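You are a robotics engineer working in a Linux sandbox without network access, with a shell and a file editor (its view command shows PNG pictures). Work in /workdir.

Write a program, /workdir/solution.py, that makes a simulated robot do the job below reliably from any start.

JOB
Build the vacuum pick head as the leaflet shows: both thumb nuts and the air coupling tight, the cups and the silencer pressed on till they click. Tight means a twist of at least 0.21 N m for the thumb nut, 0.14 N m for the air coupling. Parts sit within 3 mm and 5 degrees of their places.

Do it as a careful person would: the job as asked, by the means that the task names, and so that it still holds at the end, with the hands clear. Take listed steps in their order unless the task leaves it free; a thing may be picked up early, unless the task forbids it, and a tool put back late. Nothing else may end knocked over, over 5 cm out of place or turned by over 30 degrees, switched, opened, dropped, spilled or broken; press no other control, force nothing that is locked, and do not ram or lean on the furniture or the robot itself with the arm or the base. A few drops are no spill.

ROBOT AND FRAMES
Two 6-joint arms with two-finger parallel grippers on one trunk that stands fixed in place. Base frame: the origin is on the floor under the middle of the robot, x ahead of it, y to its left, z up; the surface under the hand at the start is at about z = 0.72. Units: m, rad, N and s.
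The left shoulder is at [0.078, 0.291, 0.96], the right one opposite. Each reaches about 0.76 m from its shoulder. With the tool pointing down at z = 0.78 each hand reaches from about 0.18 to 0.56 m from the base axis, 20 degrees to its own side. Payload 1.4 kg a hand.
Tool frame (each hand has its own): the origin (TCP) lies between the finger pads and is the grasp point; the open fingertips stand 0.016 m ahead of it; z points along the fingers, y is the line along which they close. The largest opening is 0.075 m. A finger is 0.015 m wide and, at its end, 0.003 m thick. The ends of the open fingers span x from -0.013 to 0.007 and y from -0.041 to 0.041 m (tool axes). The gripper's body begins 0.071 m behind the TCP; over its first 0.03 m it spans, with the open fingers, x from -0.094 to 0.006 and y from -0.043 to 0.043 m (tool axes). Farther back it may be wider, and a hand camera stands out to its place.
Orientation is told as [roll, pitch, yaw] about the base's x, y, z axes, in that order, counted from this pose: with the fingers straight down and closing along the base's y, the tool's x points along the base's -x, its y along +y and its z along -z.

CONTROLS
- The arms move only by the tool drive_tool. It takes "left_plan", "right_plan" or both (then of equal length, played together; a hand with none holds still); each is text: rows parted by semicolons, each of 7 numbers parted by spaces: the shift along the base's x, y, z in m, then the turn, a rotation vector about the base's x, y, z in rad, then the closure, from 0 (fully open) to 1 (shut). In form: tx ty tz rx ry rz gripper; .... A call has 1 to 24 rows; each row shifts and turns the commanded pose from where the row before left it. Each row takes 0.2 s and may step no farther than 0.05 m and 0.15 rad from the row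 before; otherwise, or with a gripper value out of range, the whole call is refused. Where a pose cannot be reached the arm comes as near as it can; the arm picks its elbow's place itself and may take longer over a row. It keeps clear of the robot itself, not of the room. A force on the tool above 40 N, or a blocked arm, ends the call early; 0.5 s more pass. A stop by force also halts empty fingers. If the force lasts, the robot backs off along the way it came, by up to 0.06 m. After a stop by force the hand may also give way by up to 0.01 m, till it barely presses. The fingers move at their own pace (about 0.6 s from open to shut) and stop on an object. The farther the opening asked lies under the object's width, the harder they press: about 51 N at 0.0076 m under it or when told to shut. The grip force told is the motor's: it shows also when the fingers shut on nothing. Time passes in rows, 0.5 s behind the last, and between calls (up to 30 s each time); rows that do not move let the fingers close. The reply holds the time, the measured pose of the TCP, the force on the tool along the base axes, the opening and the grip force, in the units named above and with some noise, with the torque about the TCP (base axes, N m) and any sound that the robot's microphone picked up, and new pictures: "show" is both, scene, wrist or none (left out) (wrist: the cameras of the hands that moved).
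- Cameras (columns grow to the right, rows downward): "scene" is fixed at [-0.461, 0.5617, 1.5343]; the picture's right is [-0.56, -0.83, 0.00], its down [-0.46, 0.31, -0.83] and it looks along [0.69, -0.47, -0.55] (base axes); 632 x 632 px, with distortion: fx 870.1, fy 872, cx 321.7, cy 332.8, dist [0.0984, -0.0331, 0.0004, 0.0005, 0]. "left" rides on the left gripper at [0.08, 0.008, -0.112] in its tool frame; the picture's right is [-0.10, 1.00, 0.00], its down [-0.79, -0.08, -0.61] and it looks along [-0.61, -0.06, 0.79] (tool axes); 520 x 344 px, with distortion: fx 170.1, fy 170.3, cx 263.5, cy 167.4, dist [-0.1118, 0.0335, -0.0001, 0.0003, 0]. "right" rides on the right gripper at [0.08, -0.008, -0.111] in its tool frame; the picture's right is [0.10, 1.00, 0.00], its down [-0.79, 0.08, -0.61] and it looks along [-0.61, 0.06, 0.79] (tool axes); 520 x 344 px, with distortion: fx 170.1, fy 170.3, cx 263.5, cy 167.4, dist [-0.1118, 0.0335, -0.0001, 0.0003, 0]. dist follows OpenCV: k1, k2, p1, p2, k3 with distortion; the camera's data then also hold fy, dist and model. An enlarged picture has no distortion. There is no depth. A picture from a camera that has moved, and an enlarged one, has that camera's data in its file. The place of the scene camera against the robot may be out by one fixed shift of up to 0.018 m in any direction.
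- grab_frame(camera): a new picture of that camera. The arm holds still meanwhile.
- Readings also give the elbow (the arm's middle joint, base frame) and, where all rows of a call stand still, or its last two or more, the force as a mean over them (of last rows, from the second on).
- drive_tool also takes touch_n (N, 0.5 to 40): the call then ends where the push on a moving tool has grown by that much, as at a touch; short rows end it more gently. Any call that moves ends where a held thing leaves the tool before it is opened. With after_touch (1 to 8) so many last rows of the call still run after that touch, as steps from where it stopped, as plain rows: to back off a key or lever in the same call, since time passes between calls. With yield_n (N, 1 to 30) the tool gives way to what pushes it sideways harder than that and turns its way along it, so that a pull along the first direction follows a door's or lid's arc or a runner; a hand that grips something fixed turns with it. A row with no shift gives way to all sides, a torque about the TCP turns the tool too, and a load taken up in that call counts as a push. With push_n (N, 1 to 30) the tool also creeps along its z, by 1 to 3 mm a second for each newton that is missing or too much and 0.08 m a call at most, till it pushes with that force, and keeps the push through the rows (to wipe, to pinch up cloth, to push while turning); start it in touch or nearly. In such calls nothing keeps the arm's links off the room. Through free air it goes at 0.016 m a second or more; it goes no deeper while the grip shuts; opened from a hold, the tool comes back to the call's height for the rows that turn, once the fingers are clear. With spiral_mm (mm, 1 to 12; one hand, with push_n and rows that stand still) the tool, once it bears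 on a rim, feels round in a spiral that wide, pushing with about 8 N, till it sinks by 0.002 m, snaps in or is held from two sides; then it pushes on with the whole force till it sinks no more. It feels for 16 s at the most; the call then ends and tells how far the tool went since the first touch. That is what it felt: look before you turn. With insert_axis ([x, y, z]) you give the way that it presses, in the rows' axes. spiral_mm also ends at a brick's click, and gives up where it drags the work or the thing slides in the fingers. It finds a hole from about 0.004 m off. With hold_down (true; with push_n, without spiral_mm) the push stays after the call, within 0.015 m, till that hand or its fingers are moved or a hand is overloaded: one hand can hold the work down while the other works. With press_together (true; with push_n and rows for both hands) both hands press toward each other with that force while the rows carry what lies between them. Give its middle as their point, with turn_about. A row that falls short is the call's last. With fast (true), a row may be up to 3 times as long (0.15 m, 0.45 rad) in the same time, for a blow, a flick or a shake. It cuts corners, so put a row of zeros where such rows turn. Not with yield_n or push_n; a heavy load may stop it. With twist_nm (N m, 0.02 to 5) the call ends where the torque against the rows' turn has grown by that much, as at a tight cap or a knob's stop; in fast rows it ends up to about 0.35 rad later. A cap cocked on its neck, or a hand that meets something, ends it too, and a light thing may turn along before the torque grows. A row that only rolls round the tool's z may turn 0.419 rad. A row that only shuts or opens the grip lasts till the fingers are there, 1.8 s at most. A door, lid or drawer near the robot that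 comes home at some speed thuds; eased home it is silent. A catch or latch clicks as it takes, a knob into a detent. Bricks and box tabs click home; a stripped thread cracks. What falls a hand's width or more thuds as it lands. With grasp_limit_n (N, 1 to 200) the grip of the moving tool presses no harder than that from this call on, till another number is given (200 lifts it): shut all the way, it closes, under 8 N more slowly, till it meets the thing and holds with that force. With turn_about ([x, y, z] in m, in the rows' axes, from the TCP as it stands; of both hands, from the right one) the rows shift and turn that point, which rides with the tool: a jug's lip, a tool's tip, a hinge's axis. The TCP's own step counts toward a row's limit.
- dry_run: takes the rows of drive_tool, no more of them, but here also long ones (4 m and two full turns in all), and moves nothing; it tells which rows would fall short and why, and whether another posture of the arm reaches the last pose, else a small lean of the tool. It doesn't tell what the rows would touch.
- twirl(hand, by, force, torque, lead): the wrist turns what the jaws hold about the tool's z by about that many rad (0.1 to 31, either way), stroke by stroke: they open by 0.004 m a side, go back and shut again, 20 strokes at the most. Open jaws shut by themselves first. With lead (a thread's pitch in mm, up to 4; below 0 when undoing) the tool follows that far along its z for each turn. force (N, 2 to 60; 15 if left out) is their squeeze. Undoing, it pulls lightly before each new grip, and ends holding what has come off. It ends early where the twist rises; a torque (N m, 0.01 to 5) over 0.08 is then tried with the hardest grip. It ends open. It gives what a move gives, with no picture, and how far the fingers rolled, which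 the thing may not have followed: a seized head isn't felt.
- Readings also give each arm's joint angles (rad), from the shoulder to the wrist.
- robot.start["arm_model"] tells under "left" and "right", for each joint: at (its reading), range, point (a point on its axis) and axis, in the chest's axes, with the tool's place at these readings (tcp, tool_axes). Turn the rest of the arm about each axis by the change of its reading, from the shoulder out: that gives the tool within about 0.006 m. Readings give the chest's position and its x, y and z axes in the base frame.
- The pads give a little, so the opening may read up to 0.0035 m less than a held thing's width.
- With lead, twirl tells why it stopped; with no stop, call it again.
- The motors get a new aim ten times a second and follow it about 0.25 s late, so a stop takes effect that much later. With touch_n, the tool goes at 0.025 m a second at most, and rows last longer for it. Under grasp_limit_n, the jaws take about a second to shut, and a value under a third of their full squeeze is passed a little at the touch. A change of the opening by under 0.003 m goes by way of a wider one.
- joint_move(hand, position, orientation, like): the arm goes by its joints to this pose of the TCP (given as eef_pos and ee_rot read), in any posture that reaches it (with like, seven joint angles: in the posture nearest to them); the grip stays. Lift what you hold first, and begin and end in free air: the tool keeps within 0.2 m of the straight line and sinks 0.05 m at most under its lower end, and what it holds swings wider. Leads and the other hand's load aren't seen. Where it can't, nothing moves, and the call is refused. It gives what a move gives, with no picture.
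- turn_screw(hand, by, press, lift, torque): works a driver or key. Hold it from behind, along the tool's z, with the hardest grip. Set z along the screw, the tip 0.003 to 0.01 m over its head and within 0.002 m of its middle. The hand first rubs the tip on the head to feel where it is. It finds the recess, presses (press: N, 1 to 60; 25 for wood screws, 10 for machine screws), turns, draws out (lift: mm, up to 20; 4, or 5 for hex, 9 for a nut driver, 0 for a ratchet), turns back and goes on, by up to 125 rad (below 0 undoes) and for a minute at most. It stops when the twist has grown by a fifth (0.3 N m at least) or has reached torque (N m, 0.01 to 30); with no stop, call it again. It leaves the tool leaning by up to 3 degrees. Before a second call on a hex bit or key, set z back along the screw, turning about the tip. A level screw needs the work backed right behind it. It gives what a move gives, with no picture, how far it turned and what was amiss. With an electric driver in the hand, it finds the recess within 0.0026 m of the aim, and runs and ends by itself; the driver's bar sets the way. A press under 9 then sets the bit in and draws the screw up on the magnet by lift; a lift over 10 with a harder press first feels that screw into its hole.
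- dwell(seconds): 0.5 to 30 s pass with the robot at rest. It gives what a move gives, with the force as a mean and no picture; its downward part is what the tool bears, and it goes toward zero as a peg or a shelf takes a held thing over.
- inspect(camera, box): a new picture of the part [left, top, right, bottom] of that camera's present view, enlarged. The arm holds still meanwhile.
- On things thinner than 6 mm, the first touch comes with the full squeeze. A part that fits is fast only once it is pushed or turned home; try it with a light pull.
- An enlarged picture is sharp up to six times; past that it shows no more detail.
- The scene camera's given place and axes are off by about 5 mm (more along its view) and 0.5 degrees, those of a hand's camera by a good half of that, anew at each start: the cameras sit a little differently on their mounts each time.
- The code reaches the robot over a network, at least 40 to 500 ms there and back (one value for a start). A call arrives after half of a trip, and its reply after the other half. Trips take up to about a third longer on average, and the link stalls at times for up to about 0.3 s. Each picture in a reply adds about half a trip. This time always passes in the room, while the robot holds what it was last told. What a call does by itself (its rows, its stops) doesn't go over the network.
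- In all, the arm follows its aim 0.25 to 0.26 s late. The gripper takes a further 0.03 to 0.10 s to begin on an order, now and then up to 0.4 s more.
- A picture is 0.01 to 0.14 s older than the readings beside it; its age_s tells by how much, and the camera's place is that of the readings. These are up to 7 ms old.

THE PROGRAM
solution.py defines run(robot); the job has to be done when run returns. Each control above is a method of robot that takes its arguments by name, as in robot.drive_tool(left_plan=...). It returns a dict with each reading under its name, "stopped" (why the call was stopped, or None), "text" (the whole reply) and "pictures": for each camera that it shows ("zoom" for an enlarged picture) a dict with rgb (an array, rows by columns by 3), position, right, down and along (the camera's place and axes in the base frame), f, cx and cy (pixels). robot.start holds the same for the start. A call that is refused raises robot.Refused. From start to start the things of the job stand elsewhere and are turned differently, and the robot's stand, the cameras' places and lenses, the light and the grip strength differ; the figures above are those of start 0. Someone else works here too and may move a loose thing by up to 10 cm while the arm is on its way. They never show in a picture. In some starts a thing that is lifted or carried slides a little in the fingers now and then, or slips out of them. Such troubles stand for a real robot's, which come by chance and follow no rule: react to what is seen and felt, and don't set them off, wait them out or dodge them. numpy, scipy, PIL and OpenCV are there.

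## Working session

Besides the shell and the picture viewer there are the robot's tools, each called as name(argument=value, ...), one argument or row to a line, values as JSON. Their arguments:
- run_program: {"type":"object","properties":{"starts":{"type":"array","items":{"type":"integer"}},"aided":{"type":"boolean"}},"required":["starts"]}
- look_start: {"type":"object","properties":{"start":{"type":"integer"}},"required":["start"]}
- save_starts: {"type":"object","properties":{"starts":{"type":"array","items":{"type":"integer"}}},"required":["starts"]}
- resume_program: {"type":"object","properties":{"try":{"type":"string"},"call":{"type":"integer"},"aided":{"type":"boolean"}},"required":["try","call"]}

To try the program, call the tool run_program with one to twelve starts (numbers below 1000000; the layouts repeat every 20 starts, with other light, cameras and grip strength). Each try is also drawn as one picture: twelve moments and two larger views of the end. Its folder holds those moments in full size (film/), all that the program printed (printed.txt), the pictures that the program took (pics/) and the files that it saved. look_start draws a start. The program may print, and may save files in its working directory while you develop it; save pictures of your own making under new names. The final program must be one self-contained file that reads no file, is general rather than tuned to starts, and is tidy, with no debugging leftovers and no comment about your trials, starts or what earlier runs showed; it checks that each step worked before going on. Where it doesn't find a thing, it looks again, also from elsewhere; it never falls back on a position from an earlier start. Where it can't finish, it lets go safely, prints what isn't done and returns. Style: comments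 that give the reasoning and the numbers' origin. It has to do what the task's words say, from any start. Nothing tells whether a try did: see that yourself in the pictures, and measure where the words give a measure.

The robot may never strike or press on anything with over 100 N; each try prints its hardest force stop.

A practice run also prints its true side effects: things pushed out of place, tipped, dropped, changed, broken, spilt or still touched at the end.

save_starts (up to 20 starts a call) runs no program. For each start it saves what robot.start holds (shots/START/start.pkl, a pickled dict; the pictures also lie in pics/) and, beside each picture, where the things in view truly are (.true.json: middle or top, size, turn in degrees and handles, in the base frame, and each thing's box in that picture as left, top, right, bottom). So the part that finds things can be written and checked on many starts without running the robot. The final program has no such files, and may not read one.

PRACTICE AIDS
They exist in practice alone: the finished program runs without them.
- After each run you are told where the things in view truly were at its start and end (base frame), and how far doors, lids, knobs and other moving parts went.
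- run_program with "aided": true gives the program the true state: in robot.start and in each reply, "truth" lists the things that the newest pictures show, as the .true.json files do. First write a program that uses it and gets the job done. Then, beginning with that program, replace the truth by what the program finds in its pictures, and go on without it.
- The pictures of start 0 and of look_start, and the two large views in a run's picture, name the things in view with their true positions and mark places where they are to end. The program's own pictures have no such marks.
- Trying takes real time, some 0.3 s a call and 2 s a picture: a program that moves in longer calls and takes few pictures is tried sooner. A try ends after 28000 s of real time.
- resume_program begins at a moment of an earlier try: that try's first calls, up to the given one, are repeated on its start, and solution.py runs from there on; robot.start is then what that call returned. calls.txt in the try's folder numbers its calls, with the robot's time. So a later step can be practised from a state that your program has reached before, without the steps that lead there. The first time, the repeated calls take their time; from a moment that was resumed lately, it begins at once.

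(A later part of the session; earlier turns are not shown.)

View /workdir/view/o.jpg

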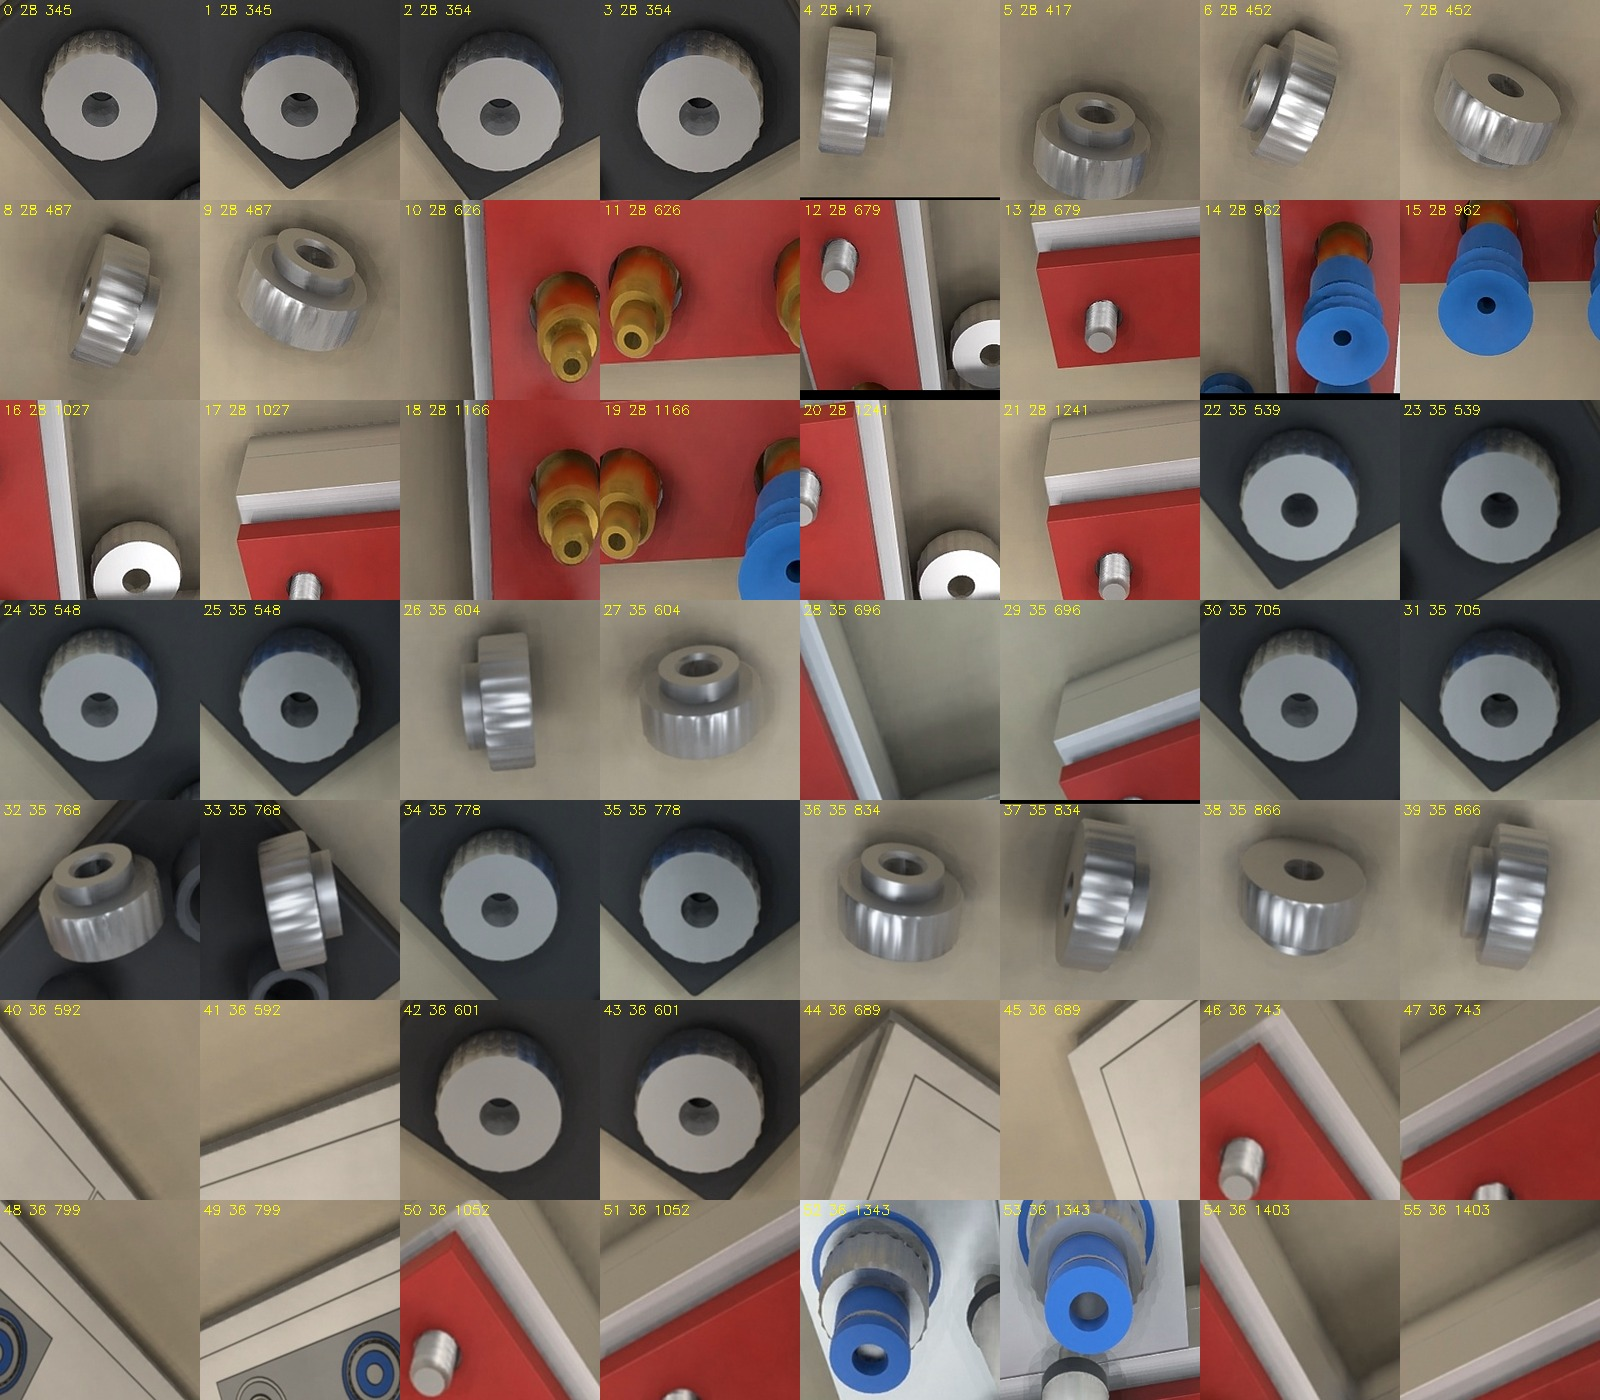

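```bash
cd /workdir; wc -l src/*; cat src/p10* src/p20*
```

```text
   118 src/p10_geometry.py
   310 src/p20_arm.py
   206 src/p30_vision.py
   177 src/p35_models.py
   183 src/p40_eyes.py
   140 src/p42_survey.py
   223 src/p45_bench.py
   457 src/p50_fitter.py
   303 src/p55_job.py
    12 src/p60_run.py
  2129 total
import itertools
import math
from typing import NamedTuple

import cv2
import numpy as np
from scipy.ndimage import map_coordinates
from scipy.spatial.transform import Rotation

MM = 0.001
DEG = math.pi / 180
UP = np.array([0.0, 0.0, 1.0])
DOWN = np.diag([-1.0, 1.0, -1.0])  # the tool's axes at roll = pitch = yaw = 0
inv = np.linalg.inv
norm = np.linalg.norm


# ---------------------------------------------------------------- poses (4 x 4 matrices)

def turn(vector):
    """Rotation matrix of a rotation vector."""
    return cv2.Rodrigues(np.asarray(vector, float))[0]


def turn_of(matrix):
    """Rotation vector of a rotation matrix."""
    return Rotation.from_matrix(matrix).as_rotvec()


def squared(axes):
    """The rotation matrix nearest to axes that were told with few digits."""
    return Rotation.from_matrix(axes).as_matrix()


def pose(place=(0, 0, 0), axes=None):
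    result = np.eye(4)
    result[:3, 3] = place
    if axes is not None:
        result[:3, :3] = axes
    return result


def flat_pose(x, y, z, yaw):
    return pose((x, y, z), turn(UP * yaw))


def axis_pose(place, axis):
    """A frame whose z lies along the axis."""
    across = np.cross(UP, axis)
    return pose(place, turn(unit(across) * math.atan2(norm(across), axis[2])))


def nudge(frame, step):
    """The frame after a step (shift, turn) along and about its own axes."""
    return frame @ pose(step[:3], turn(step[3:]))


def step_between(first, second):
    """The step for which nudge(first, step) is second."""
    change = inv(first) @ second
    return np.r_[change[:3, 3], turn_of(change[:3, :3])]


def gap(first, second):
    """The shift and turn from one pose to another, in the base's axes."""
    return np.r_[second[:3, 3] - first[:3, 3], turn_of(second[:3, :3] @ first[:3, :3].T)]


def shifted(frame, shift):
    """The frame moved along the base's axes."""
    return pose(frame[:3, 3] + shift, frame[:3, :3])


def carry(frame, points):
    return np.asarray(points) @ frame[:3, :3].T + frame[:3, 3]


def unit(vectors):
    return vectors / np.maximum(norm(vectors, axis=-1, keepdims=True), 1e-12)


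def wrap(angle):
    return (angle + math.pi) % (2 * math.pi) - math.pi


def heading(vector):
    return math.atan2(vector[1], vector[0])


def toward(yaw):
    return np.array([math.cos(yaw), math.sin(yaw), 0.0])


def leaning(yaw, lean):
    """Axes with a level y, leant so that their lower end points toward yaw."""
    return turn(UP * yaw) @ turn((0, -lean, 0))


def tilt_of(axes):
    """The lean of such axes."""
    return math.atan2(axes[2, 0], axes[2, 2])


def tool_axes(yaw, lean):
    return leaning(yaw, lean) @ DOWN


def spread(shift, angle):
    """Covariance of a step, from standard deviations in mm and degrees (one or three each)."""
    return np.diag(np.r_[np.ones(3) * shift * MM, np.ones(3) * angle * DEG] ** 2)


def spread_about(frame, pivot, shift, angle):
    """The same for a frame that is in doubt along and about the axes of another frame."""
    local = inv(frame) @ pivot
    axes, place = local[:3, :3], local[:3, 3]
    effect = np.block([[axes, np.cross(place, axes.T).T], [np.zeros((3, 3)), axes]])
    return effect @ spread(shift, angle) @ effect.T
# ---------------------------------------------------------------- the arms

TABLE = 0.72  # the frame that all estimates share is tied to the table at this height
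JOINTS = [0, 1, 3, 4, 5, 6]  # the third of the seven readings belongs to no real joint
FULL_OPENING = 75 * MM
TRAVEL_HEIGHT = 0.875  # a held stem then passes 2 cm over the finished head

# How the true joints differ from the motors' readings, fitted to pictures of the manifold.
SAG = np.array([0, -2.6, 0.1, -6.5, -7.4, 0]) * DEG  # per metre of the hand's lever about the joint
HAND_WEIGHT_AT = np.array([-44, 0, -130]) * MM
BACKLASH = np.array([2.3, 0, 0, 0, 1.4, 0.65]) * 1e-3  # rad to either side
BACKLASH_TRAVEL = 0.003  # rad that the motor goes from the middle of the play to its end
STIFFNESS = np.array([80, 80, 80, 10, 10, 10])  # N m per rad that a command leads its joint


class Trouble(Exception):
    """A step that could not be done."""


class Missing(Trouble):
    """A thing is not where it was thought to be."""


class Linkage:
    """Kinematics of one arm, as its motors read it."""

    def __init__(self, start, side):
        model = start["arm_model"][side]
        chest = np.array(start["chest position"])
        self.zero = np.array(model["at"])[JOINTS]
        self.points = np.array(model["point"])[JOINTS] + chest
        self.axes = unit(np.array(model["axis"])[JOINTS])
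        self.low, self.high = np.array(model["range"])[JOINTS].T
        self.tool = pose(chest + model["tcp"], squared(np.transpose(model["tool_axes"])))
        self.foot = self.points[0]
        self.mirror = -np.sign(self.axes[0, 2])  # the right arm counts its swivels the other way

    def forward(self, joints):
        """The tool's pose, and the Jacobian of its shift and turn in base axes."""
        frame = np.eye(4)
        axes, points = np.empty((6, 3)), np.empty((6, 3))
        for i, angle in enumerate(joints - self.zero):
            axes[i], points[i] = frame[:3, :3] @ self.axes[i], carry(frame, self.points[i])
            spin = turn(self.axes[i] * angle)
            frame = frame @ pose(self.points[i] - spin @ self.points[i], spin)
        frame = frame @ self.tool
        return frame, np.vstack([np.cross(axes, frame[:3, 3] - points).T, axes.T])

    def inverse(self, target, joints=None):
        """The joint angles for a pose with the elbow up, or None if it is out of reach."""
        if joints is None:
            bearing = heading(target[:3, 3] - 0.2 * target[:3, 2] - self.foot)
            roll = wrap(heading(target[:3, 1]) - 90 * DEG - bearing)
            joints = np.array([-self.mirror * bearing, 0.7, 1.4, 0.8, 1.57, self.mirror * roll])
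        joints = joints.copy()
        for _ in range(20):
            frame, jacobian = self.forward(joints)
            miss = gap(frame, target)
            if np.abs(miss).max() < 1e-6:
                return joints
            change = jacobian.T @ np.linalg.solve(jacobian @ jacobian.T + 1e-6 * np.eye(6), miss)
            joints += change * min(1, 0.4 / np.abs(change).max())
            joints[2] = max(joints[2], 0.3)  # the elbow is straight at 0.24 rad
        return None

    def slack(self, joints):
        """How far (rad) the posture is from a joint's stop or from a stretched elbow."""
        return min((joints - self.low).min(), (self.high - joints).min(), (joints[2] - 0.45) / 2)


class Belief:
    """A Kalman filter over what is unknown about both arms and the manifold's place.

    Each arm has 15 numbers: six joint offsets, the shift of its foot, and a small rest of the
    tool's pose that is forgotten as the arm moves. The last three are the manifold's x, y and yaw.
    """

    ARM = np.r_[np.array([1.5, 0.4, 0.6, 2, 3.5, 3]) * DEG, np.array([8, 4, 3]) * MM, [0.5 * MM] * 3, [0.15 * DEG] * 3]
    MANIFOLD = slice(30, 33)

    def __init__(self):
        self.mean = np.zeros(33)
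        self.mean[[1, 16]] = -1.1 * DEG  # the shoulder always hangs that much beside its reading
        self.cov = np.diag(np.r_[self.ARM, self.ARM, 1, 1, 1] ** 2)

    def fade(self, part, keep, deviations):
        """Keeps that share of some numbers and makes up the rest with fresh doubt."""
        self.mean[part] *= keep
        self.cov[part] *= keep
        self.cov[:, part] *= keep
        self.cov[part, part] += np.diag(np.square(deviations)) * (1 - keep ** 2)

    def update(self, effect, expected, step, information):
        """Takes in a fitted pose: effect maps the state to it, expected was its covariance before."""
        shared = self.cov @ effect.T
        self.mean += shared @ np.linalg.solve(expected, step)
        self.cov -= shared @ information @ np.linalg.solve(np.eye(6) + expected @ information, shared.T)
        self.cov = (self.cov + self.cov.T) / 2

    @property
    def manifold(self):
        x, y, yaw = self.mean[self.MANIFOLD]
        return flat_pose(x, y, TABLE + MANIFOLD_HEIGHT, yaw)

    def place_manifold(self, frame, shift, angle):
        """Starts afresh on the manifold's place, with that doubt in mm and degrees."""
        self.fade(self.MANIFOLD, 0, [shift * MM, shift * MM, angle * DEG])
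        self.mean[self.MANIFOLD] = frame[0, 3], frame[1, 3], heading(frame[:3, 0])

    def jostle_manifold(self, shift, angle):
        """Adds to the doubt about the manifold's place, as it lies loose and has been worked on."""
        self.cov[self.MANIFOLD, self.MANIFOLD] += np.diag([shift * MM, shift * MM, angle * DEG]) ** 2


class Arm:
    """Moves one hand by its true pose, which is the reading corrected by the belief."""

    def __init__(self, robot, side, belief):
        self.robot, self.side, self.belief = robot, side, belief
        self.sign = 1 if side == "left" else -1
        self.part = slice(0, 15) if side == "left" else slice(15, 30)
        self.linkage = Linkage(robot.start, side)
        self.joints = np.array(robot.start[side + "_joint angles"])[JOINTS]
        self.play = np.zeros(6)  # where each joint is in its backlash, -1 to 1
        self.lead = np.zeros(6)  # by how much the command leads each joint
        self.told_opening = FULL_OPENING
        self.settled = True
        self.heard = ""
        self.read(robot.start)
        self.command = self.joints.copy()

    def read(self, reply):
        value = lambda name: reply[f"{self.side}_{name}"]
        told = pose(value("eef_pos"), Rotation.from_euler("xyz", value("ee_rot")).as_matrix() @ DOWN)
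        # The pose is told with more digits than the joint angles.
        rounded = np.array(value("joint angles"))[JOINTS]
        joints = self.linkage.inverse(told, rounded)
        joints = rounded if joints is None else joints
        moved = joints - self.joints
        self.joints = joints
        self.play = np.clip(self.play + moved / BACKLASH_TRAVEL, -1, 1)
        self.opening = value("gripper_width")
        self.force = np.array(reply.get(f"{self.side}_mean force", value("force")))  #DBG
        self.twist = value("moment")[2]
        self.heard += str(reply.get("heard", ""))
        way = np.abs(moved).sum()
        first = self.part.start
        self.belief.fade(slice(first + 9, first + 15), math.exp(-way / 0.6), Belief.ARM[9:])
        self.belief.fade(slice(first, first + 6), 1 - 1e-4 * min(way, 1), Belief.ARM[:6])

    def true_pose(self, joints, errors=None, play=0):
        errors = self.belief.mean[self.part] if errors is None else errors
        frame, jacobian = self.linkage.forward(joints)
        lever = jacobian[2] + np.cross(jacobian[3:].T, frame[:3, :3] @ HAND_WEIGHT_AT)[:, 2]
        frame = self.linkage.forward(joints + errors[:6] + SAG * lever - BACKLASH * play)[0]
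        return nudge(shifted(frame, errors[6:9]), errors[9:])

    @property
    def pose(self):
        return self.true_pose(self.joints, play=self.play)

    def joints_for(self, target, guess=None, play=0):
        """The readings at which the tool truly has this pose, or None."""
        joints = self.linkage.inverse(target, guess) if guess is None else guess
        for _ in range(3):
            if joints is None:
                return None
            joints = self.linkage.inverse(self.linkage.forward(joints)[0] @ inv(self.true_pose(joints, play=play)) @ target, joints)
        return joints

    def slack_at(self, target):
        # The wrist lies 0.17 m behind the tool's origin; a quick test spares most hopeless searches.
        joints = None if self.distance(carry(target, -0.17 * UP)) > 0.54 else self.joints_for(target)
        return -math.inf if joints is None else self.linkage.slack(joints)

    def reach(self, target, guess=None, play=0):
        joints = self.joints_for(target, guess, play)
        if joints is None or self.linkage.slack(joints) < -0.08:
            raise Trouble(f"the {self.side} hand cannot reach {target[:3, 3].round(3)}")
        return joints

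    def nearby(self, target):
        """The readings for a pose so near that the backlash stays as it is."""
        return self.reach(target, self.joints, self.play)

    def bearing(self, point):
        return heading(point - self.linkage.foot)

    def distance(self, points):
        return norm((points - self.linkage.foot)[..., :2], axis=-1)

    def call(self, name, **arguments):
        reply = getattr(self.robot, name)(**arguments)
        LOG(self, name, arguments, reply)  #DBG
        return reply

    def drive(self, path, opening=None, still=0, **options):
        """Commands the joints through the postures, and then stands for so many rows.

        Returns whether a limit on the twist among the options has ended the move.
        """
        corners = [self.command] + list(path)
        path = corners[:1] + [joints for a, b in zip(corners, corners[1:]) for joints in self.between(a, b, 0.048)]
        path += corners[-1:] * still
        self.told_opening = self.told_opening if opening is None else opening
        frames = [self.linkage.forward(joints)[0] for joints in path]
        rows = [" ".join(f"{v:.6f}" for v in (*gap(a, b), 1 - self.told_opening / FULL_OPENING))
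                for a, b in zip(frames, frames[1:])]
        for first in range(0, len(rows), 24):  # the most rows that a call takes
            reply = self.call("drive_tool", **{self.side + "_plan": ";".join(rows[first:first + 24])}, **options)
            self.command, self.settled = path[:first + 25][-1], False
            self.read(reply)
            if reply["stopped"] or "out of reach" in reply["text"]:
                self.command = self.joints.copy()  # the robot goes on from where it has got to
                if "twist_nm" in options and any(word in str(reply["stopped"]) for word in ("twist", "torque")):
                    return True
                if reply["stopped"] or first + 24 < len(rows):
                    raise Trouble(f"the {self.side} hand was stopped: {reply['stopped'] or 'out of reach'}")
        return False

    def between(self, first, last, stride):
        """Postures from one to another whose rows keep within the stride and the limit on turns."""
        count = 1
        while True:
            path = np.linspace(first, last, count + 1)
            frames = [self.linkage.forward(joints)[0] for joints in path]
            steps = np.array([gap(a, b) for a, b in zip(frames, frames[1:])])
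            excess = max(norm(steps[:, :3], axis=1).max() / stride, norm(steps[:, 3:], axis=1).max() / 0.135)
            if excess <= 1:
                return list(path[1:])
            count = max(count + 1, int(count * excess))

    def route(self, targets, stride):
        """Postures along straight lines through true poses; the joints share out the turning."""
        path, joints, place = [], self.joints, self.pose[:3, 3]
        for target in targets:
            leg = self.between(joints, self.reach(target), stride)
            for count, posture in enumerate(leg, 1):
                frame = self.true_pose(posture)
                frame[:3, 3] = place + (target[:3, 3] - place) * count / len(leg)
                straight = self.joints_for(frame, posture)
                if straight is not None and self.linkage.slack(straight) > 0:
                    posture = straight
                path += self.between(joints, posture, stride * 1.1)
                joints = posture
            place = target[:3, 3]
        return path

    def move(self, *targets, stride=0.04, **options):
        """Goes through the poses; the arm comes to rest some millimetres off the last."""
        path = np.array(self.route(targets, stride))
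        path += (self.command - self.joints) * np.linspace(1, 0, len(path) + 1)[1:, None]
        self.drive(path, **options)
        self.lead = 0.7 * (self.command - self.joints)

    def correct(self, target, stride=0.01, **options):
        """A short step to the pose, with the command leading by what the joints have trailed so far.

        Every move ends with a fresh scatter of about 0.6 mm, so the lead is a running mean.
        """
        self.drive(self.between(self.command, self.nearby(target) + self.lead, stride), **options)
        self.lead += 0.45 * (self.command - self.joints - self.lead)

    def line_up(self, target, tolerance, **options):
        """Corrects until the tool is that near to the vertical through the pose, four times at most."""
        for _ in range(4):
            self.correct(target, **options)
            if norm(gap(self.pose, target)[:2]) < tolerance:
                return

    def effort(self, force, point):
        """The lead of the joints' commands with which the hand presses down on a point with that force."""
        jacobian = self.linkage.forward(self.joints)[1]
        return -force * jacobian.T @ np.r_[UP, np.cross(point - self.pose[:3, 3], UP)] / STIFFNESS

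    def relax(self, force=0):
        """Takes the command back to where the arm is, so that it presses down with only that force."""
        self.lead = np.zeros(6)
        self.drive(self.between(self.command, self.joints + self.effort(force, self.pose[:3, 3]), 0.025))

    def grip(self, opening, **options):
        self.drive([], opening=opening, still=2, **options)

    def eased(self, target):
        """The pose, leant outward as far as it takes to reach it."""
        across = np.cross(toward(self.bearing(target[:3, 3])), UP)
        for lean in np.arange(0, 40, 3) * DEG:
            leant = pose(target[:3, 3], turn(across * lean) @ target[:3, :3])
            if self.slack_at(leant) > 0.03:
                return leant
        return target

    def travel(self, target, **options):
        """Goes up, across and down to a pose."""
        height = max(TRAVEL_HEIGHT, target[2, 3])
        corners = [self.eased(shifted(end, UP * (min(height, end[2, 3] + 0.13) - end[2, 3])))
                   for end in (self.pose, target) if end[2, 3] < height - 0.01]
        self.move(*corners, target, **options)

    def park(self):
        """Gets out of the other arm's way, high over the near corner of the table."""
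        home = pose((0.22, 0.4 * self.sign, 0.95), DOWN)
        if norm(gap(self.pose, home)[:3]) > 0.05:
            self.travel(home)

    def settle(self):
        """Lets the arm come to rest, so that the readings fit the next picture."""
        if not self.settled:
            self.read(self.call("dwell", seconds=0.5))
            self.settled = True
```

```bash
cd /workdir; cat src/p30* src/p35*
```

```text
# ---------------------------------------------------------------- pictures and edge fitting

# Colours are divided by the table's, which takes out the light and the camera's cast. Each
# channel below is then zero on the table and high on one kind of thing.
LIGHT, METAL, BRASS, RED, BLUE = range(5)
DARK, BARE = LIGHT, 5  # with the channels' names, these number the colours that a pixel can have
CHANNELS = np.array([[1 / 3, 1 / 3, 1 / 3], [-1, 0, 1], [0, 1, -1], [1, -4 / 3, 1 / 3], [-4 / 3, 0, 1]], np.float32)


def camera_pose(picture):
    return pose(picture["position"], squared(np.c_[picture["right"], picture["down"], picture["along"]]))


def wide_pixels(picture, points):
    """Where points of the camera's frame show in its wide view, which is distorted."""
    rays = points[:, :2] / np.maximum(points[:, 2:], 0.02)
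    spot = np.minimum((rays ** 2).sum(axis=1, keepdims=True), 3)
    first, second = picture["dist"][:2]
    return rays * (1 + first * spot + second * spot ** 2) * picture["f"] + (picture["cx"], picture["cy"])


def table_tint(picture):
    """The table's colour in a wide view: the median over the bench, of all that is not dark."""
    points = np.mgrid[0.2:0.6:0.01, -0.5:0.5:0.01, TABLE:TABLE + 1].reshape(3, -1).T
    pixels = wide_pixels(picture, carry(inv(camera_pose(picture)), points)).astype(int)
    columns, rows = pixels[((pixels >= 0) & (pixels < picture["rgb"].shape[1::-1])).all(axis=1)].T
    colours = picture["rgb"][rows, columns] + 1.0
    light = colours.mean(axis=1, keepdims=True)
    bright = light[:, 0] > 0.6 * np.percentile(light, 75)
    return np.median((colours / light)[bright], axis=0) * np.median(light[bright])


class Shot:
    """An enlarged picture. Its mask marks what hides the things that are looked for."""

    def __init__(self, picture, tint, camera):
        self.rgb, self.camera = picture["rgb"], camera
        self.focal, self.centre = picture["f"], np.array([picture["cx"], picture["cy"]])
        self.tint = tint  #DBG
        image = self.rgb.astype(np.float32) / np.float32(tint)
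        self.channels = np.moveaxis(cv2.GaussianBlur(image, (0, 0), 0.7) @ CHANNELS.T, 2, 0)
        self.mask = np.zeros(self.rgb.shape[:2], np.uint8)

    def pixels(self, points):
        """Where points of the camera's frame show."""
        return points[..., :2] / np.maximum(points[..., 2:], 0.01) * self.focal + self.centre

    def cover(self, mask, points, margin=3):
        """Marks the convex hull of points of the camera's frame."""
        points = points[points[:, 2] > 0.02]
        if len(points) > 2:
            hull = cv2.convexHull(self.pixels(points).round().astype(np.int32))
            cv2.fillConvexPoly(mask, hull, 1)
            cv2.polylines(mask, [hull], True, 1, 2 * margin)

    def hide(self, points, margin=3):
        """Masks the convex hull of points of the room."""
        self.cover(self.mask, carry(inv(self.camera), points), margin)

    def sample(self, channel, pixels):
        """A channel's values at pixels; not a number outside the picture."""
        channel = np.broadcast_to(channel, pixels.shape[:-1])
        return map_coordinates(self.channels, [channel, pixels[..., 1], pixels[..., 0]], order=1, cval=np.nan)


def edge_points(points, tangents, outward, channel, rise):
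    """Rows that describe edges: rise is 1 where the channel rises outward, -1 where it falls, else 0."""
    count = len(points)
    return np.c_[points, np.broadcast_to(tangents, (count, 3)), np.broadcast_to(outward, (count, 3)),
                 np.broadcast_to(channel, count), np.broadcast_to(rise, count)]


NO_EDGES = np.zeros((0, 11))


def circle_edges(centre, radius, channel, rise, count=24):
    """A level circle, given in mm."""
    angles = np.arange(count) * 2 * math.pi / count
    outward = np.c_[np.cos(angles), np.sin(angles), np.zeros(count)]
    return edge_points((centre + radius * outward) * MM, np.cross(UP, outward), outward, channel, rise)


def line_edges(first, last, outward, channel, rise, pitch=3):
    """A straight edge, given in mm."""
    first, last = np.array(first, float), np.array(last, float)
    count = max(1, int(norm(last - first) / pitch))
    share = (np.arange(count)[:, None] + 0.5) / count
    return edge_points((first + share * (last - first)) * MM, unit(last - first), outward, channel, rise)


def moved_edges(frame, edges):
    axes = frame[:3, :3].T
    return np.c_[carry(frame, edges[:, :3]), edges[:, 3:6] @ axes, edges[:, 6:9] @ axes, edges[:, 9:]]


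def above(edges, height):
    return edges[edges[:, 2] > height]


def flattened(edges, eye):
    """The edges, moved along the lines of sight into the plane z = 0."""
    drop = lambda points: eye + (points - eye) * eye[2] / (eye[2] - points[:, 2:])
    points = drop(edges[:, :3])
    along = unit(drop(edges[:, :3] + 1e-4 * edges[:, 3:6]) - points)
    across = np.cross(along, UP)
    across *= np.sign((across * (drop(edges[:, :3] + 1e-4 * edges[:, 6:9]) - points)).sum(axis=1, keepdims=True))
    return np.c_[points, along, across, edges[:, 9:]]


def unmasked(shot, frame, edges, mask):
    """The edges that lie in the picture and are not hidden."""
    pixels = shot.pixels(carry(frame, edges[:, :3]))
    return edges[map_coordinates(mask, pixels[:, ::-1].T, order=0, cval=1) == 0]


def edge_normals(shot, frame, edges):
    """The edges' pixels, and their outward normals in the picture."""
    seen = moved_edges(frame, edges)
    pixels = shot.pixels(seen[:, :3])
    along = unit(shot.pixels(seen[:, :3] + 1e-4 * seen[:, 3:6]) - pixels)
    normals = np.c_[along[:, 1], -along[:, 0]]
    outward = shot.pixels(seen[:, :3] + 1e-4 * seen[:, 6:9]) - pixels
    return pixels, normals * np.where((outward * normals).sum(axis=1) < 0, -1, 1)[:, None]


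def nearest_steps(shot, edges, pixels, normals, reach):
    """Along each normal, the offset of the best step within reach, and whether there is one."""
    offsets = np.arange(-reach - 1.5, reach + 1.6, 0.5)
    values = shot.sample(edges[:, 9:10], pixels[:, None] + offsets[:, None] * normals[:, None])
    slopes = np.nan_to_num(values[:, 2:] - values[:, :-2])
    slopes = np.where(edges[:, 10:] == 0, np.abs(slopes), slopes * edges[:, 10:])
    before, here, after = slopes[:, :-2], slopes[:, 1:-1], slopes[:, 2:]
    offsets = offsets[2:-2]
    peaks = np.where((here >= before) & (here >= after), here, 0)
    best = np.arange(len(edges)), (peaks / (1 + (offsets / reach) ** 2)).argmax(axis=1)
    between = 0.25 * (before[best] - after[best]) / np.minimum(before[best] - 2 * here[best] + after[best], -1e-6)
    return offsets[best[1]] + np.clip(between, -0.5, 0.5), peaks[best] > 0.012  # the grain stays below that


class Fit:
    """The pose (in the camera's frame) at which a model's edges lie on the picture's.

    model(frame) gives the edges that show at that pose. The search along the edges' normals
    narrows through the reaches (pixels), and the guess with its covariance counts as a prior.
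    """

    def __init__(self, shot, guess, cov, model, reaches, start=None):
        self.frame = guess if start is None else start
        self.information, self.hits, self.share = np.zeros((6, 6)), 0, 0.0
        prior = inv(cov)
        self.guess, self.prior = guess, cov  #DBG
        for reach in reaches:
            edges = model(self.frame)
            if len(edges) < 8:
                return
            pixels, normals = edge_normals(shot, self.frame, edges)
            offsets, found = nearest_steps(shot, edges, pixels, normals, reach)
            targets = pixels + normals * offsets[:, None]
            for _ in range(3):
                points = carry(self.frame, edges[:, :3])
                pixels = shot.pixels(points)
                misses = ((targets - pixels) * normals).sum(axis=1)
                by_shift = np.c_[normals * shot.focal, -((pixels - shot.centre) * normals).sum(axis=1)]
                by_shift = by_shift / np.maximum(points[:, 2:], 0.01) @ self.frame[:3, :3]
                jacobian = np.c_[by_shift, np.cross(edges[:, :3], by_shift)]
                weights = found / (1 + (2.5 * misses / reach) ** 2) ** 2
                information = jacobian.T @ (jacobian * weights[:, None])
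                pull = jacobian.T @ (weights * misses) - prior @ step_between(guess, self.frame)
                self.frame = nudge(self.frame, np.linalg.solve(information + prior, pull))
        self.edges, self.good = edges, found & (np.abs(misses) < 1.2)
        self.information, self.hits, self.share = information, int(self.good.sum()), self.good.mean()
        self.cov = inv(information + prior)
        self.pixels = pixels  #DBG


def search_plane(shot, plane, edges, span, yaws, cell):
    """The level pose, near that of the plane, where a flat model's edges agree best with the picture.

    The picture is redrawn as seen from straight above, so that a shift is a plain correlation.
    Returns the mean agreement (up to 1) and the pose in the camera's frame.
    """
    half = int(norm(edges[:, :2], axis=1).max() / cell) + 2
    grid = np.arange(-half - int(span / cell), half + int(span / cell) + 1) * cell
    x, y = np.meshgrid(grid, grid)
    source = shot.pixels(carry(plane, np.stack([x, y, 0 * x], axis=-1))).astype(np.float32)
    redraw = lambda image: cv2.remap(image, source, None, cv2.INTER_LINEAR)
    valid = cv2.erode(redraw(1 - shot.mask), np.ones((5, 5)))
    slopes = {}
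    for channel in np.unique(edges[:, 9]).astype(int):
        above = cv2.GaussianBlur(redraw(shot.channels[channel]), (0, 0), 1.3)
        slope = np.dstack([cv2.Sobel(above, -1, 1, 0), cv2.Sobel(above, -1, 0, 1)]) / 8
        strong = 0.04 if channel == LIGHT else 0.02  # slopes beyond this count all the same
        slopes[channel] = slope * (valid / (norm(slope, axis=2) + strong))[..., None]
    best = -1, None
    for yaw in yaws:
        turned = moved_edges(flat_pose(0, 0, 0, yaw), edges)
        columns, rows = (turned[:, :2] / cell).round().astype(int).T + half
        agreement = 0
        for channel, slope in slopes.items():
            template = np.zeros((2 * half + 1, 2 * half + 1, 2), np.float32)
            np.add.at(template, (rows, columns), turned[:, 6:8] * turned[:, 10:] * (turned[:, 9:10] == channel))
            agreement += cv2.matchTemplate(slope.astype(np.float32), template, cv2.TM_CCORR)
        _, value, _, (column, row) = cv2.minMaxLoc(agreement)
        if value / len(edges) > best[0]:
            best = value / len(edges), plane @ flat_pose(grid[column + half], grid[row + half], 0, yaw)
    return best
# ---------------------------------------------------------------- the things, measured in pictures (mm)

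class Turned:
    """A turned part. Its frame stands in the middle of its lower end, with z along its axis.

    profile: (z, radius, channel) from the bottom up; the channel belongs to the stretch below.
    rings: (z, radius, channel, rise) of circles on its faces.
    paint: (z, radius, colour) of spots on the side that faces the eye; the first has its main colour.
    The fingers take it within grip_span when it stands, and at one of the waists, best the first, when it lies.
    Let go at a tilt of up to sway (degrees, two thirds of the angle at which it would topple), it rights itself.
    """

    def __init__(self, name, profile, rings, paint, grip_radius, grip_span, waists, sway=0):
        self.name, self.paint = name, paint
        self.heights, self.radii = np.array([row[:2] for row in profile], float).T * MM
        self.channels = [row[2] for row in profile]
        self.length, self.radius = self.heights[-1], self.radii.max()
        self.grip_radius, self.grip_span, self.waists = grip_radius * MM, np.array(grip_span) * MM, np.array(waists) * MM
        self.waist, self.sway = self.waists[0], sway * DEG
        self.rings = np.vstack([NO_EDGES] + [circle_edges((0, 0, z), r, *look, count=int(8 + 5 * r))
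                                             for z, r, *look in rings])
        angles = np.arange(12) * math.pi / 6
        self.hull = np.array([(r * math.cos(a), r * math.sin(a), z)
                              for z, r in zip(self.heights, self.radii) for a in angles])

    def blocked(self, points, eye, both_ways):
        """Whether the lines of sight through these points pass through the part."""
        lengths = np.arange(-40 if both_ways else 1, 40, 0.7) * MM
        line = points[:, None] + lengths[:, None] * unit(eye - points)[:, None]
        room = np.interp(line[..., 2], self.heights, self.radii, left=0, right=0)
        return (np.hypot(line[..., 0], line[..., 1]) < room - 0.15 * MM).any(axis=1)

    def edges(self, eye):
        """The outline and the rings, as seen from a point of the part's own frame."""
        corners = np.c_[np.r_[0, self.radii, 0], np.r_[self.heights[0], self.heights, self.length]]
        runs = np.diff(corners, axis=0)
        faces = unit(np.c_[runs[:, 1], -runs[:, 0]])  # outward normals, as (radial, axial)
        channels = self.channels + self.channels[-1:]
        rows = []
        for i, ((radial, axial), run) in enumerate(zip(faces, runs)):
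            # A face turns away from the eye along two lines.
            if radial > 0.05:
                count = max(1, int(norm(run) / MM))
                r, z = (corners[i] + run * (np.arange(count)[:, None] + 0.5) / count).T
                cosine = (r - axial * (eye[2] - z) / radial) / max(norm(eye[:2]), 1e-6)
                r, z, cosine = (v[np.abs(cosine) < 1] for v in (r, z, cosine))
                for side in (-1, 1):
                    angles = heading(eye) + side * np.arccos(cosine)
                    out = np.c_[np.cos(angles), np.sin(angles), 0 * angles]
                    rows.append((out * r[:, None] + UP * z[:, None], out * radial + UP * axial, channels[i]))
            # A rim is an outline where just one of its two faces is seen.
            if i and runs[i - 1, 0] * run[1] > runs[i - 1, 1] * run[0]:
                r, z = corners[i]
                angles = np.arange(0, 2 * math.pi, MM / r)
                out = np.c_[np.cos(angles), np.sin(angles), 0 * angles]
                points = out * r + UP * z
                below, above = (out * a + UP * b for a, b in faces[i - 1:i + 1])
                facing = [((eye - points) * normal).sum(axis=1, keepdims=True) for normal in (below, above)]
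                rim = (facing[0] * facing[1] < 0)[:, 0]
                outward = unit(below * np.abs(facing[1]) + above * np.abs(facing[0]))
                rows.append((points[rim], outward[rim], channels[i if radial > 0.05 else i - 1]))
        outline = np.vstack([NO_EDGES] + [
            edge_points(points, unit(np.cross(outward, eye - points)), outward, channel, 0 if channel == LIGHT else -1)
            for points, outward, channel in rows if channel is not None])
        return np.vstack([outline[~self.blocked(outline[:, :3], eye, True)],
                          self.rings[~self.blocked(self.rings[:, :3], eye, False)]])


STEM = Turned("stem", [(0, 4.4, BRASS), (1.5, 5.9, BRASS), (4.5, 5.9, BRASS), (12, 5.9, None), (20, 5.9, BRASS),
                       (20, 9, BRASS), (24, 9, BRASS), (24, 5.8, BRASS), (44.6, 5.8, BRASS), (46, 4.3, BRASS),
                       (46, 3.3, BRASS), (50, 3.3, BRASS), (50, 3.65, BRASS), (52.7, 3.65, BRASS), (54, 2.5, BRASS)],
              [(54, 1.5, LIGHT, 1)],
              [(32, 5.8, BRASS), (17, 5.9, BRASS), (23, 9, BRASS), (41, 5.8, BRASS), (51, 3, BRASS)],
              grip_radius=5.5, grip_span=(26.5, 45), waists=(36, 41, 9))
CUP = Turned("cup", [(0, 7.4, BLUE), (10, 7.4, BLUE), (11, 6.2, BLUE), (13.5, 8.8, BLUE), (16, 6.2, BLUE),
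                     (18.5, 8.8, BLUE), (21, 6.2, BLUE), (24, 10, BLUE)],
             [(24, 10, BLUE, 0)], [(12, 7.4, BLUE), (3, 7.4, BLUE), (22, 8, BLUE), (23, -8, BLUE)],
             grip_radius=9, grip_span=(7, 24), waists=(15,), sway=20)
NUT = Turned("nut", [(0, 9.3, None), (4, 9.3, None), (4, 13.7, None), (14.2, 13.7, None), (15, 13.2, None)],
             [(15, 4.4, LIGHT, 0), (15, 13.2, LIGHT, 0)], [(15, 9, METAL), (15, -9, METAL)],
             grip_radius=14, grip_span=(4, 14), waists=(9.5,), sway=30)
COUPLING = Turned("coupling", [(0, 6, None), (8, 6, None), (8, 12.8, LIGHT), (21, 12.8, LIGHT), (22, 12, None),
                               (22, 8.6, None), (23, 8.6, None), (33.5, 8.6, BLUE), (34.5, 8.6, None), (34.5, 6, None),
                               (36.2, 6, None), (36.2, 9, BLUE), (40, 9, BLUE)],
                  [(40, 4, BLUE, 0)], [(33, 8.6, BLUE), (26, 8.6, BLUE), (40, -7, BLUE), (22, 11, METAL)],
                  grip_radius=13, grip_span=(11.5, 21), waists=(34, 15), sway=10)
SILENCER = Turned("silencer", [(0, 3.05, LIGHT), (1, 3.95, LIGHT), (12, 3.95, LIGHT), (12, 8.5, LIGHT), (16.2, 8.5, LIGHT),
                               (16.2, 8, None), (46, 8, LIGHT), (48, 6.5, LIGHT)],
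                  [(16.22, 8, LIGHT, -1)], [(33, 8, METAL), (21, 8, METAL), (44, 8, METAL), (47, -5, METAL), (14, 8.5, DARK)],
                  grip_radius=8, grip_span=(24, 46), waists=(36, 28, 42))
# On its head the coupling hides most of its blue under its hexagon, so it is looked for as another shape.
UPENDED_COUPLING = Turned("coupling", [(0, 9, None), (18, 9, None), (18, 12.8, None), (32, 12.8, None), (32, 6, None), (40, 6, None)],
                          [], [(32, 9, METAL), (32, -9, METAL), (39, 3, METAL), (2, 9, BLUE)],
                          grip_radius=13, grip_span=(18, 32), waists=(25,))

TIGHT = {NUT: 0.21, COUPLING: 0.14}  # N m, from the job
CLICKING = CUP, SILENCER
PITCH = 1.25 * MM  # of both threads

# The manifold's frame lies in the middle of its bar's top face, x along the bar, the block at -y.
MANIFOLD_HEIGHT = 34 * MM
HOLES = [-80, -48, -16, 16, 48, 80]
STUDS = [-126, 126]
AIR_IN, EXHAUST = (-32, -52), (32, -52)
MANIFOLD_OUTLINE = [(142, 20), (-142, 20), (-142, -20), (-54, -20), (-54, -72), (54, -72), (54, -20), (142, -20)]


def outline_edges(corners, channel, rise):
    corners = [np.r_[corner, 0.0] for corner in corners]
    return np.vstack([line_edges(a, b, np.cross(unit(b - a), UP), channel, rise)
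                      for a, b in zip(corners, corners[1:] + corners[:1])])


MANIFOLD_EDGES = np.vstack([circle_edges((x, 0, 0), 6.4, LIGHT, 1) for x in HOLES] + [
    circle_edges((*AIR_IN, 0), 6.4, LIGHT, 1), circle_edges((*EXHAUST, 0), 4.43, LIGHT, 1, 18),
    circle_edges((*AIR_IN, 0.2), 16.05, BLUE, -1, 32), circle_edges((*AIR_IN, 0.2), 13.86, BLUE, 1, 32),
    outline_edges(MANIFOLD_OUTLINE, METAL, -1)])

STUD = Turned("stud", [(0, 8, None), (4, 8, None), (4, 4, None), (24, 4, None)], [], [],
              grip_radius=4, grip_span=(13.5, 24), waists=(19,))


class Keeper:
    """The red plate. Its frame lies in the middle of its lower face, x along it."""

    name = "keeper"
    half_size = np.array([141, 15]) * MM
    length, radius = 8 * MM, 15 * MM  # its height and half its width
    grip_radius, waist, waists, sway = 15 * MM, 4 * MM, [4 * MM], 0
    hull = np.array([(x, y, z) for x in np.linspace(-141, 141, 13) for y in (-15, 15) for z in (0, 8)]) * MM
    holes = np.vstack([circle_edges((x, 0, 8), 6.9 if x in HOLES else 4.9, RED, 1, 20) for x in HOLES + STUDS])

    def edges(self, eye):
        """The holes and the outline, which runs along the foot of those sides that face the eye."""
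        corners = np.array([(141, 15, 0), (-141, 15, 0), (-141, -15, 0), (141, -15, 0)], float)
        rows = [self.holes]
        for a, b in zip(corners, np.roll(corners, -1, axis=0)):
            outward = np.cross(unit(b - a), UP)
            height = UP * (0 if (eye - a * MM) @ outward > 0 else 8)
            rows.append(line_edges(a + height, b + height, outward, RED, -1))
        return np.vstack(rows)


KEEPER = Keeper()

# A finger's outline as its camera sees it: x, the distance outward from the pad, and z of the tool.
FINGER = np.array([(-44, 2.1, -26), (-21, 0.3, -1.5), (-5.3, 0, 15.1), (5.7, 0.1, 15.4), (6.1, 2.7, 15.5),
                   (6, 5.5, 0.4), (5.9, 7.8, -12), (5.8, 18.8, -38.2)])
FINGER_ROOT = np.array([(6, 0, -70), (6, 36, -70), (-90, 0, -70), (-90, 30, -70)])


def finger_points(points, opening, side):
    """Points of one finger in the tool's frame, in mm."""
    return (points + (0, opening / MM / 2, 0)) * (1, side, 1)


def finger_edges(opening):
    rows = []
    for side in (-1, 1):
        corners = finger_points(FINGER, opening, side)
        outward = [(0, -side, 0)] * 3 + [(0, 0, 1)] + [(0, side, 0)] * 3
        rows += [line_edges(a, b, out, LIGHT, 1, pitch=1) for a, b, out in zip(corners, corners[1:], outward)]
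    return np.vstack(rows)


def hand_points(opening):
    """Points over the fingers, the gripper's body and the camera, in the tool's frame."""
    finger = []
    for z in np.r_[np.arange(15.5, -20, -3), np.arange(-24, -72, -8)]:
        thick = np.interp(-z, [-15.5, -0.4, 12, 38, 70], [3, 5.5, 7.8, 18.8, 36])
        far = np.interp(-z, [-15.5, 1.5, 70], [-5.3, -21, -90])
        for x in np.linspace(6, far, 6):
            finger += [(x, 0, z), (x, thick * np.interp(-x, [10, 60], [1, 0.6]), z)]
    fingers = [finger_points(np.array(finger), opening, side) for side in (-1, 1)]
    body = [(x, y, -71) for x in np.linspace(-94, 6, 6) for y in np.linspace(-50, 50, 6)]
    camera = [(x, y, z) for x, z in ((68, -118), (90, -102), (108, -124)) for y in (-24, -8, 8, 24)]
    return np.vstack(fingers + [body, camera]) * MM
```

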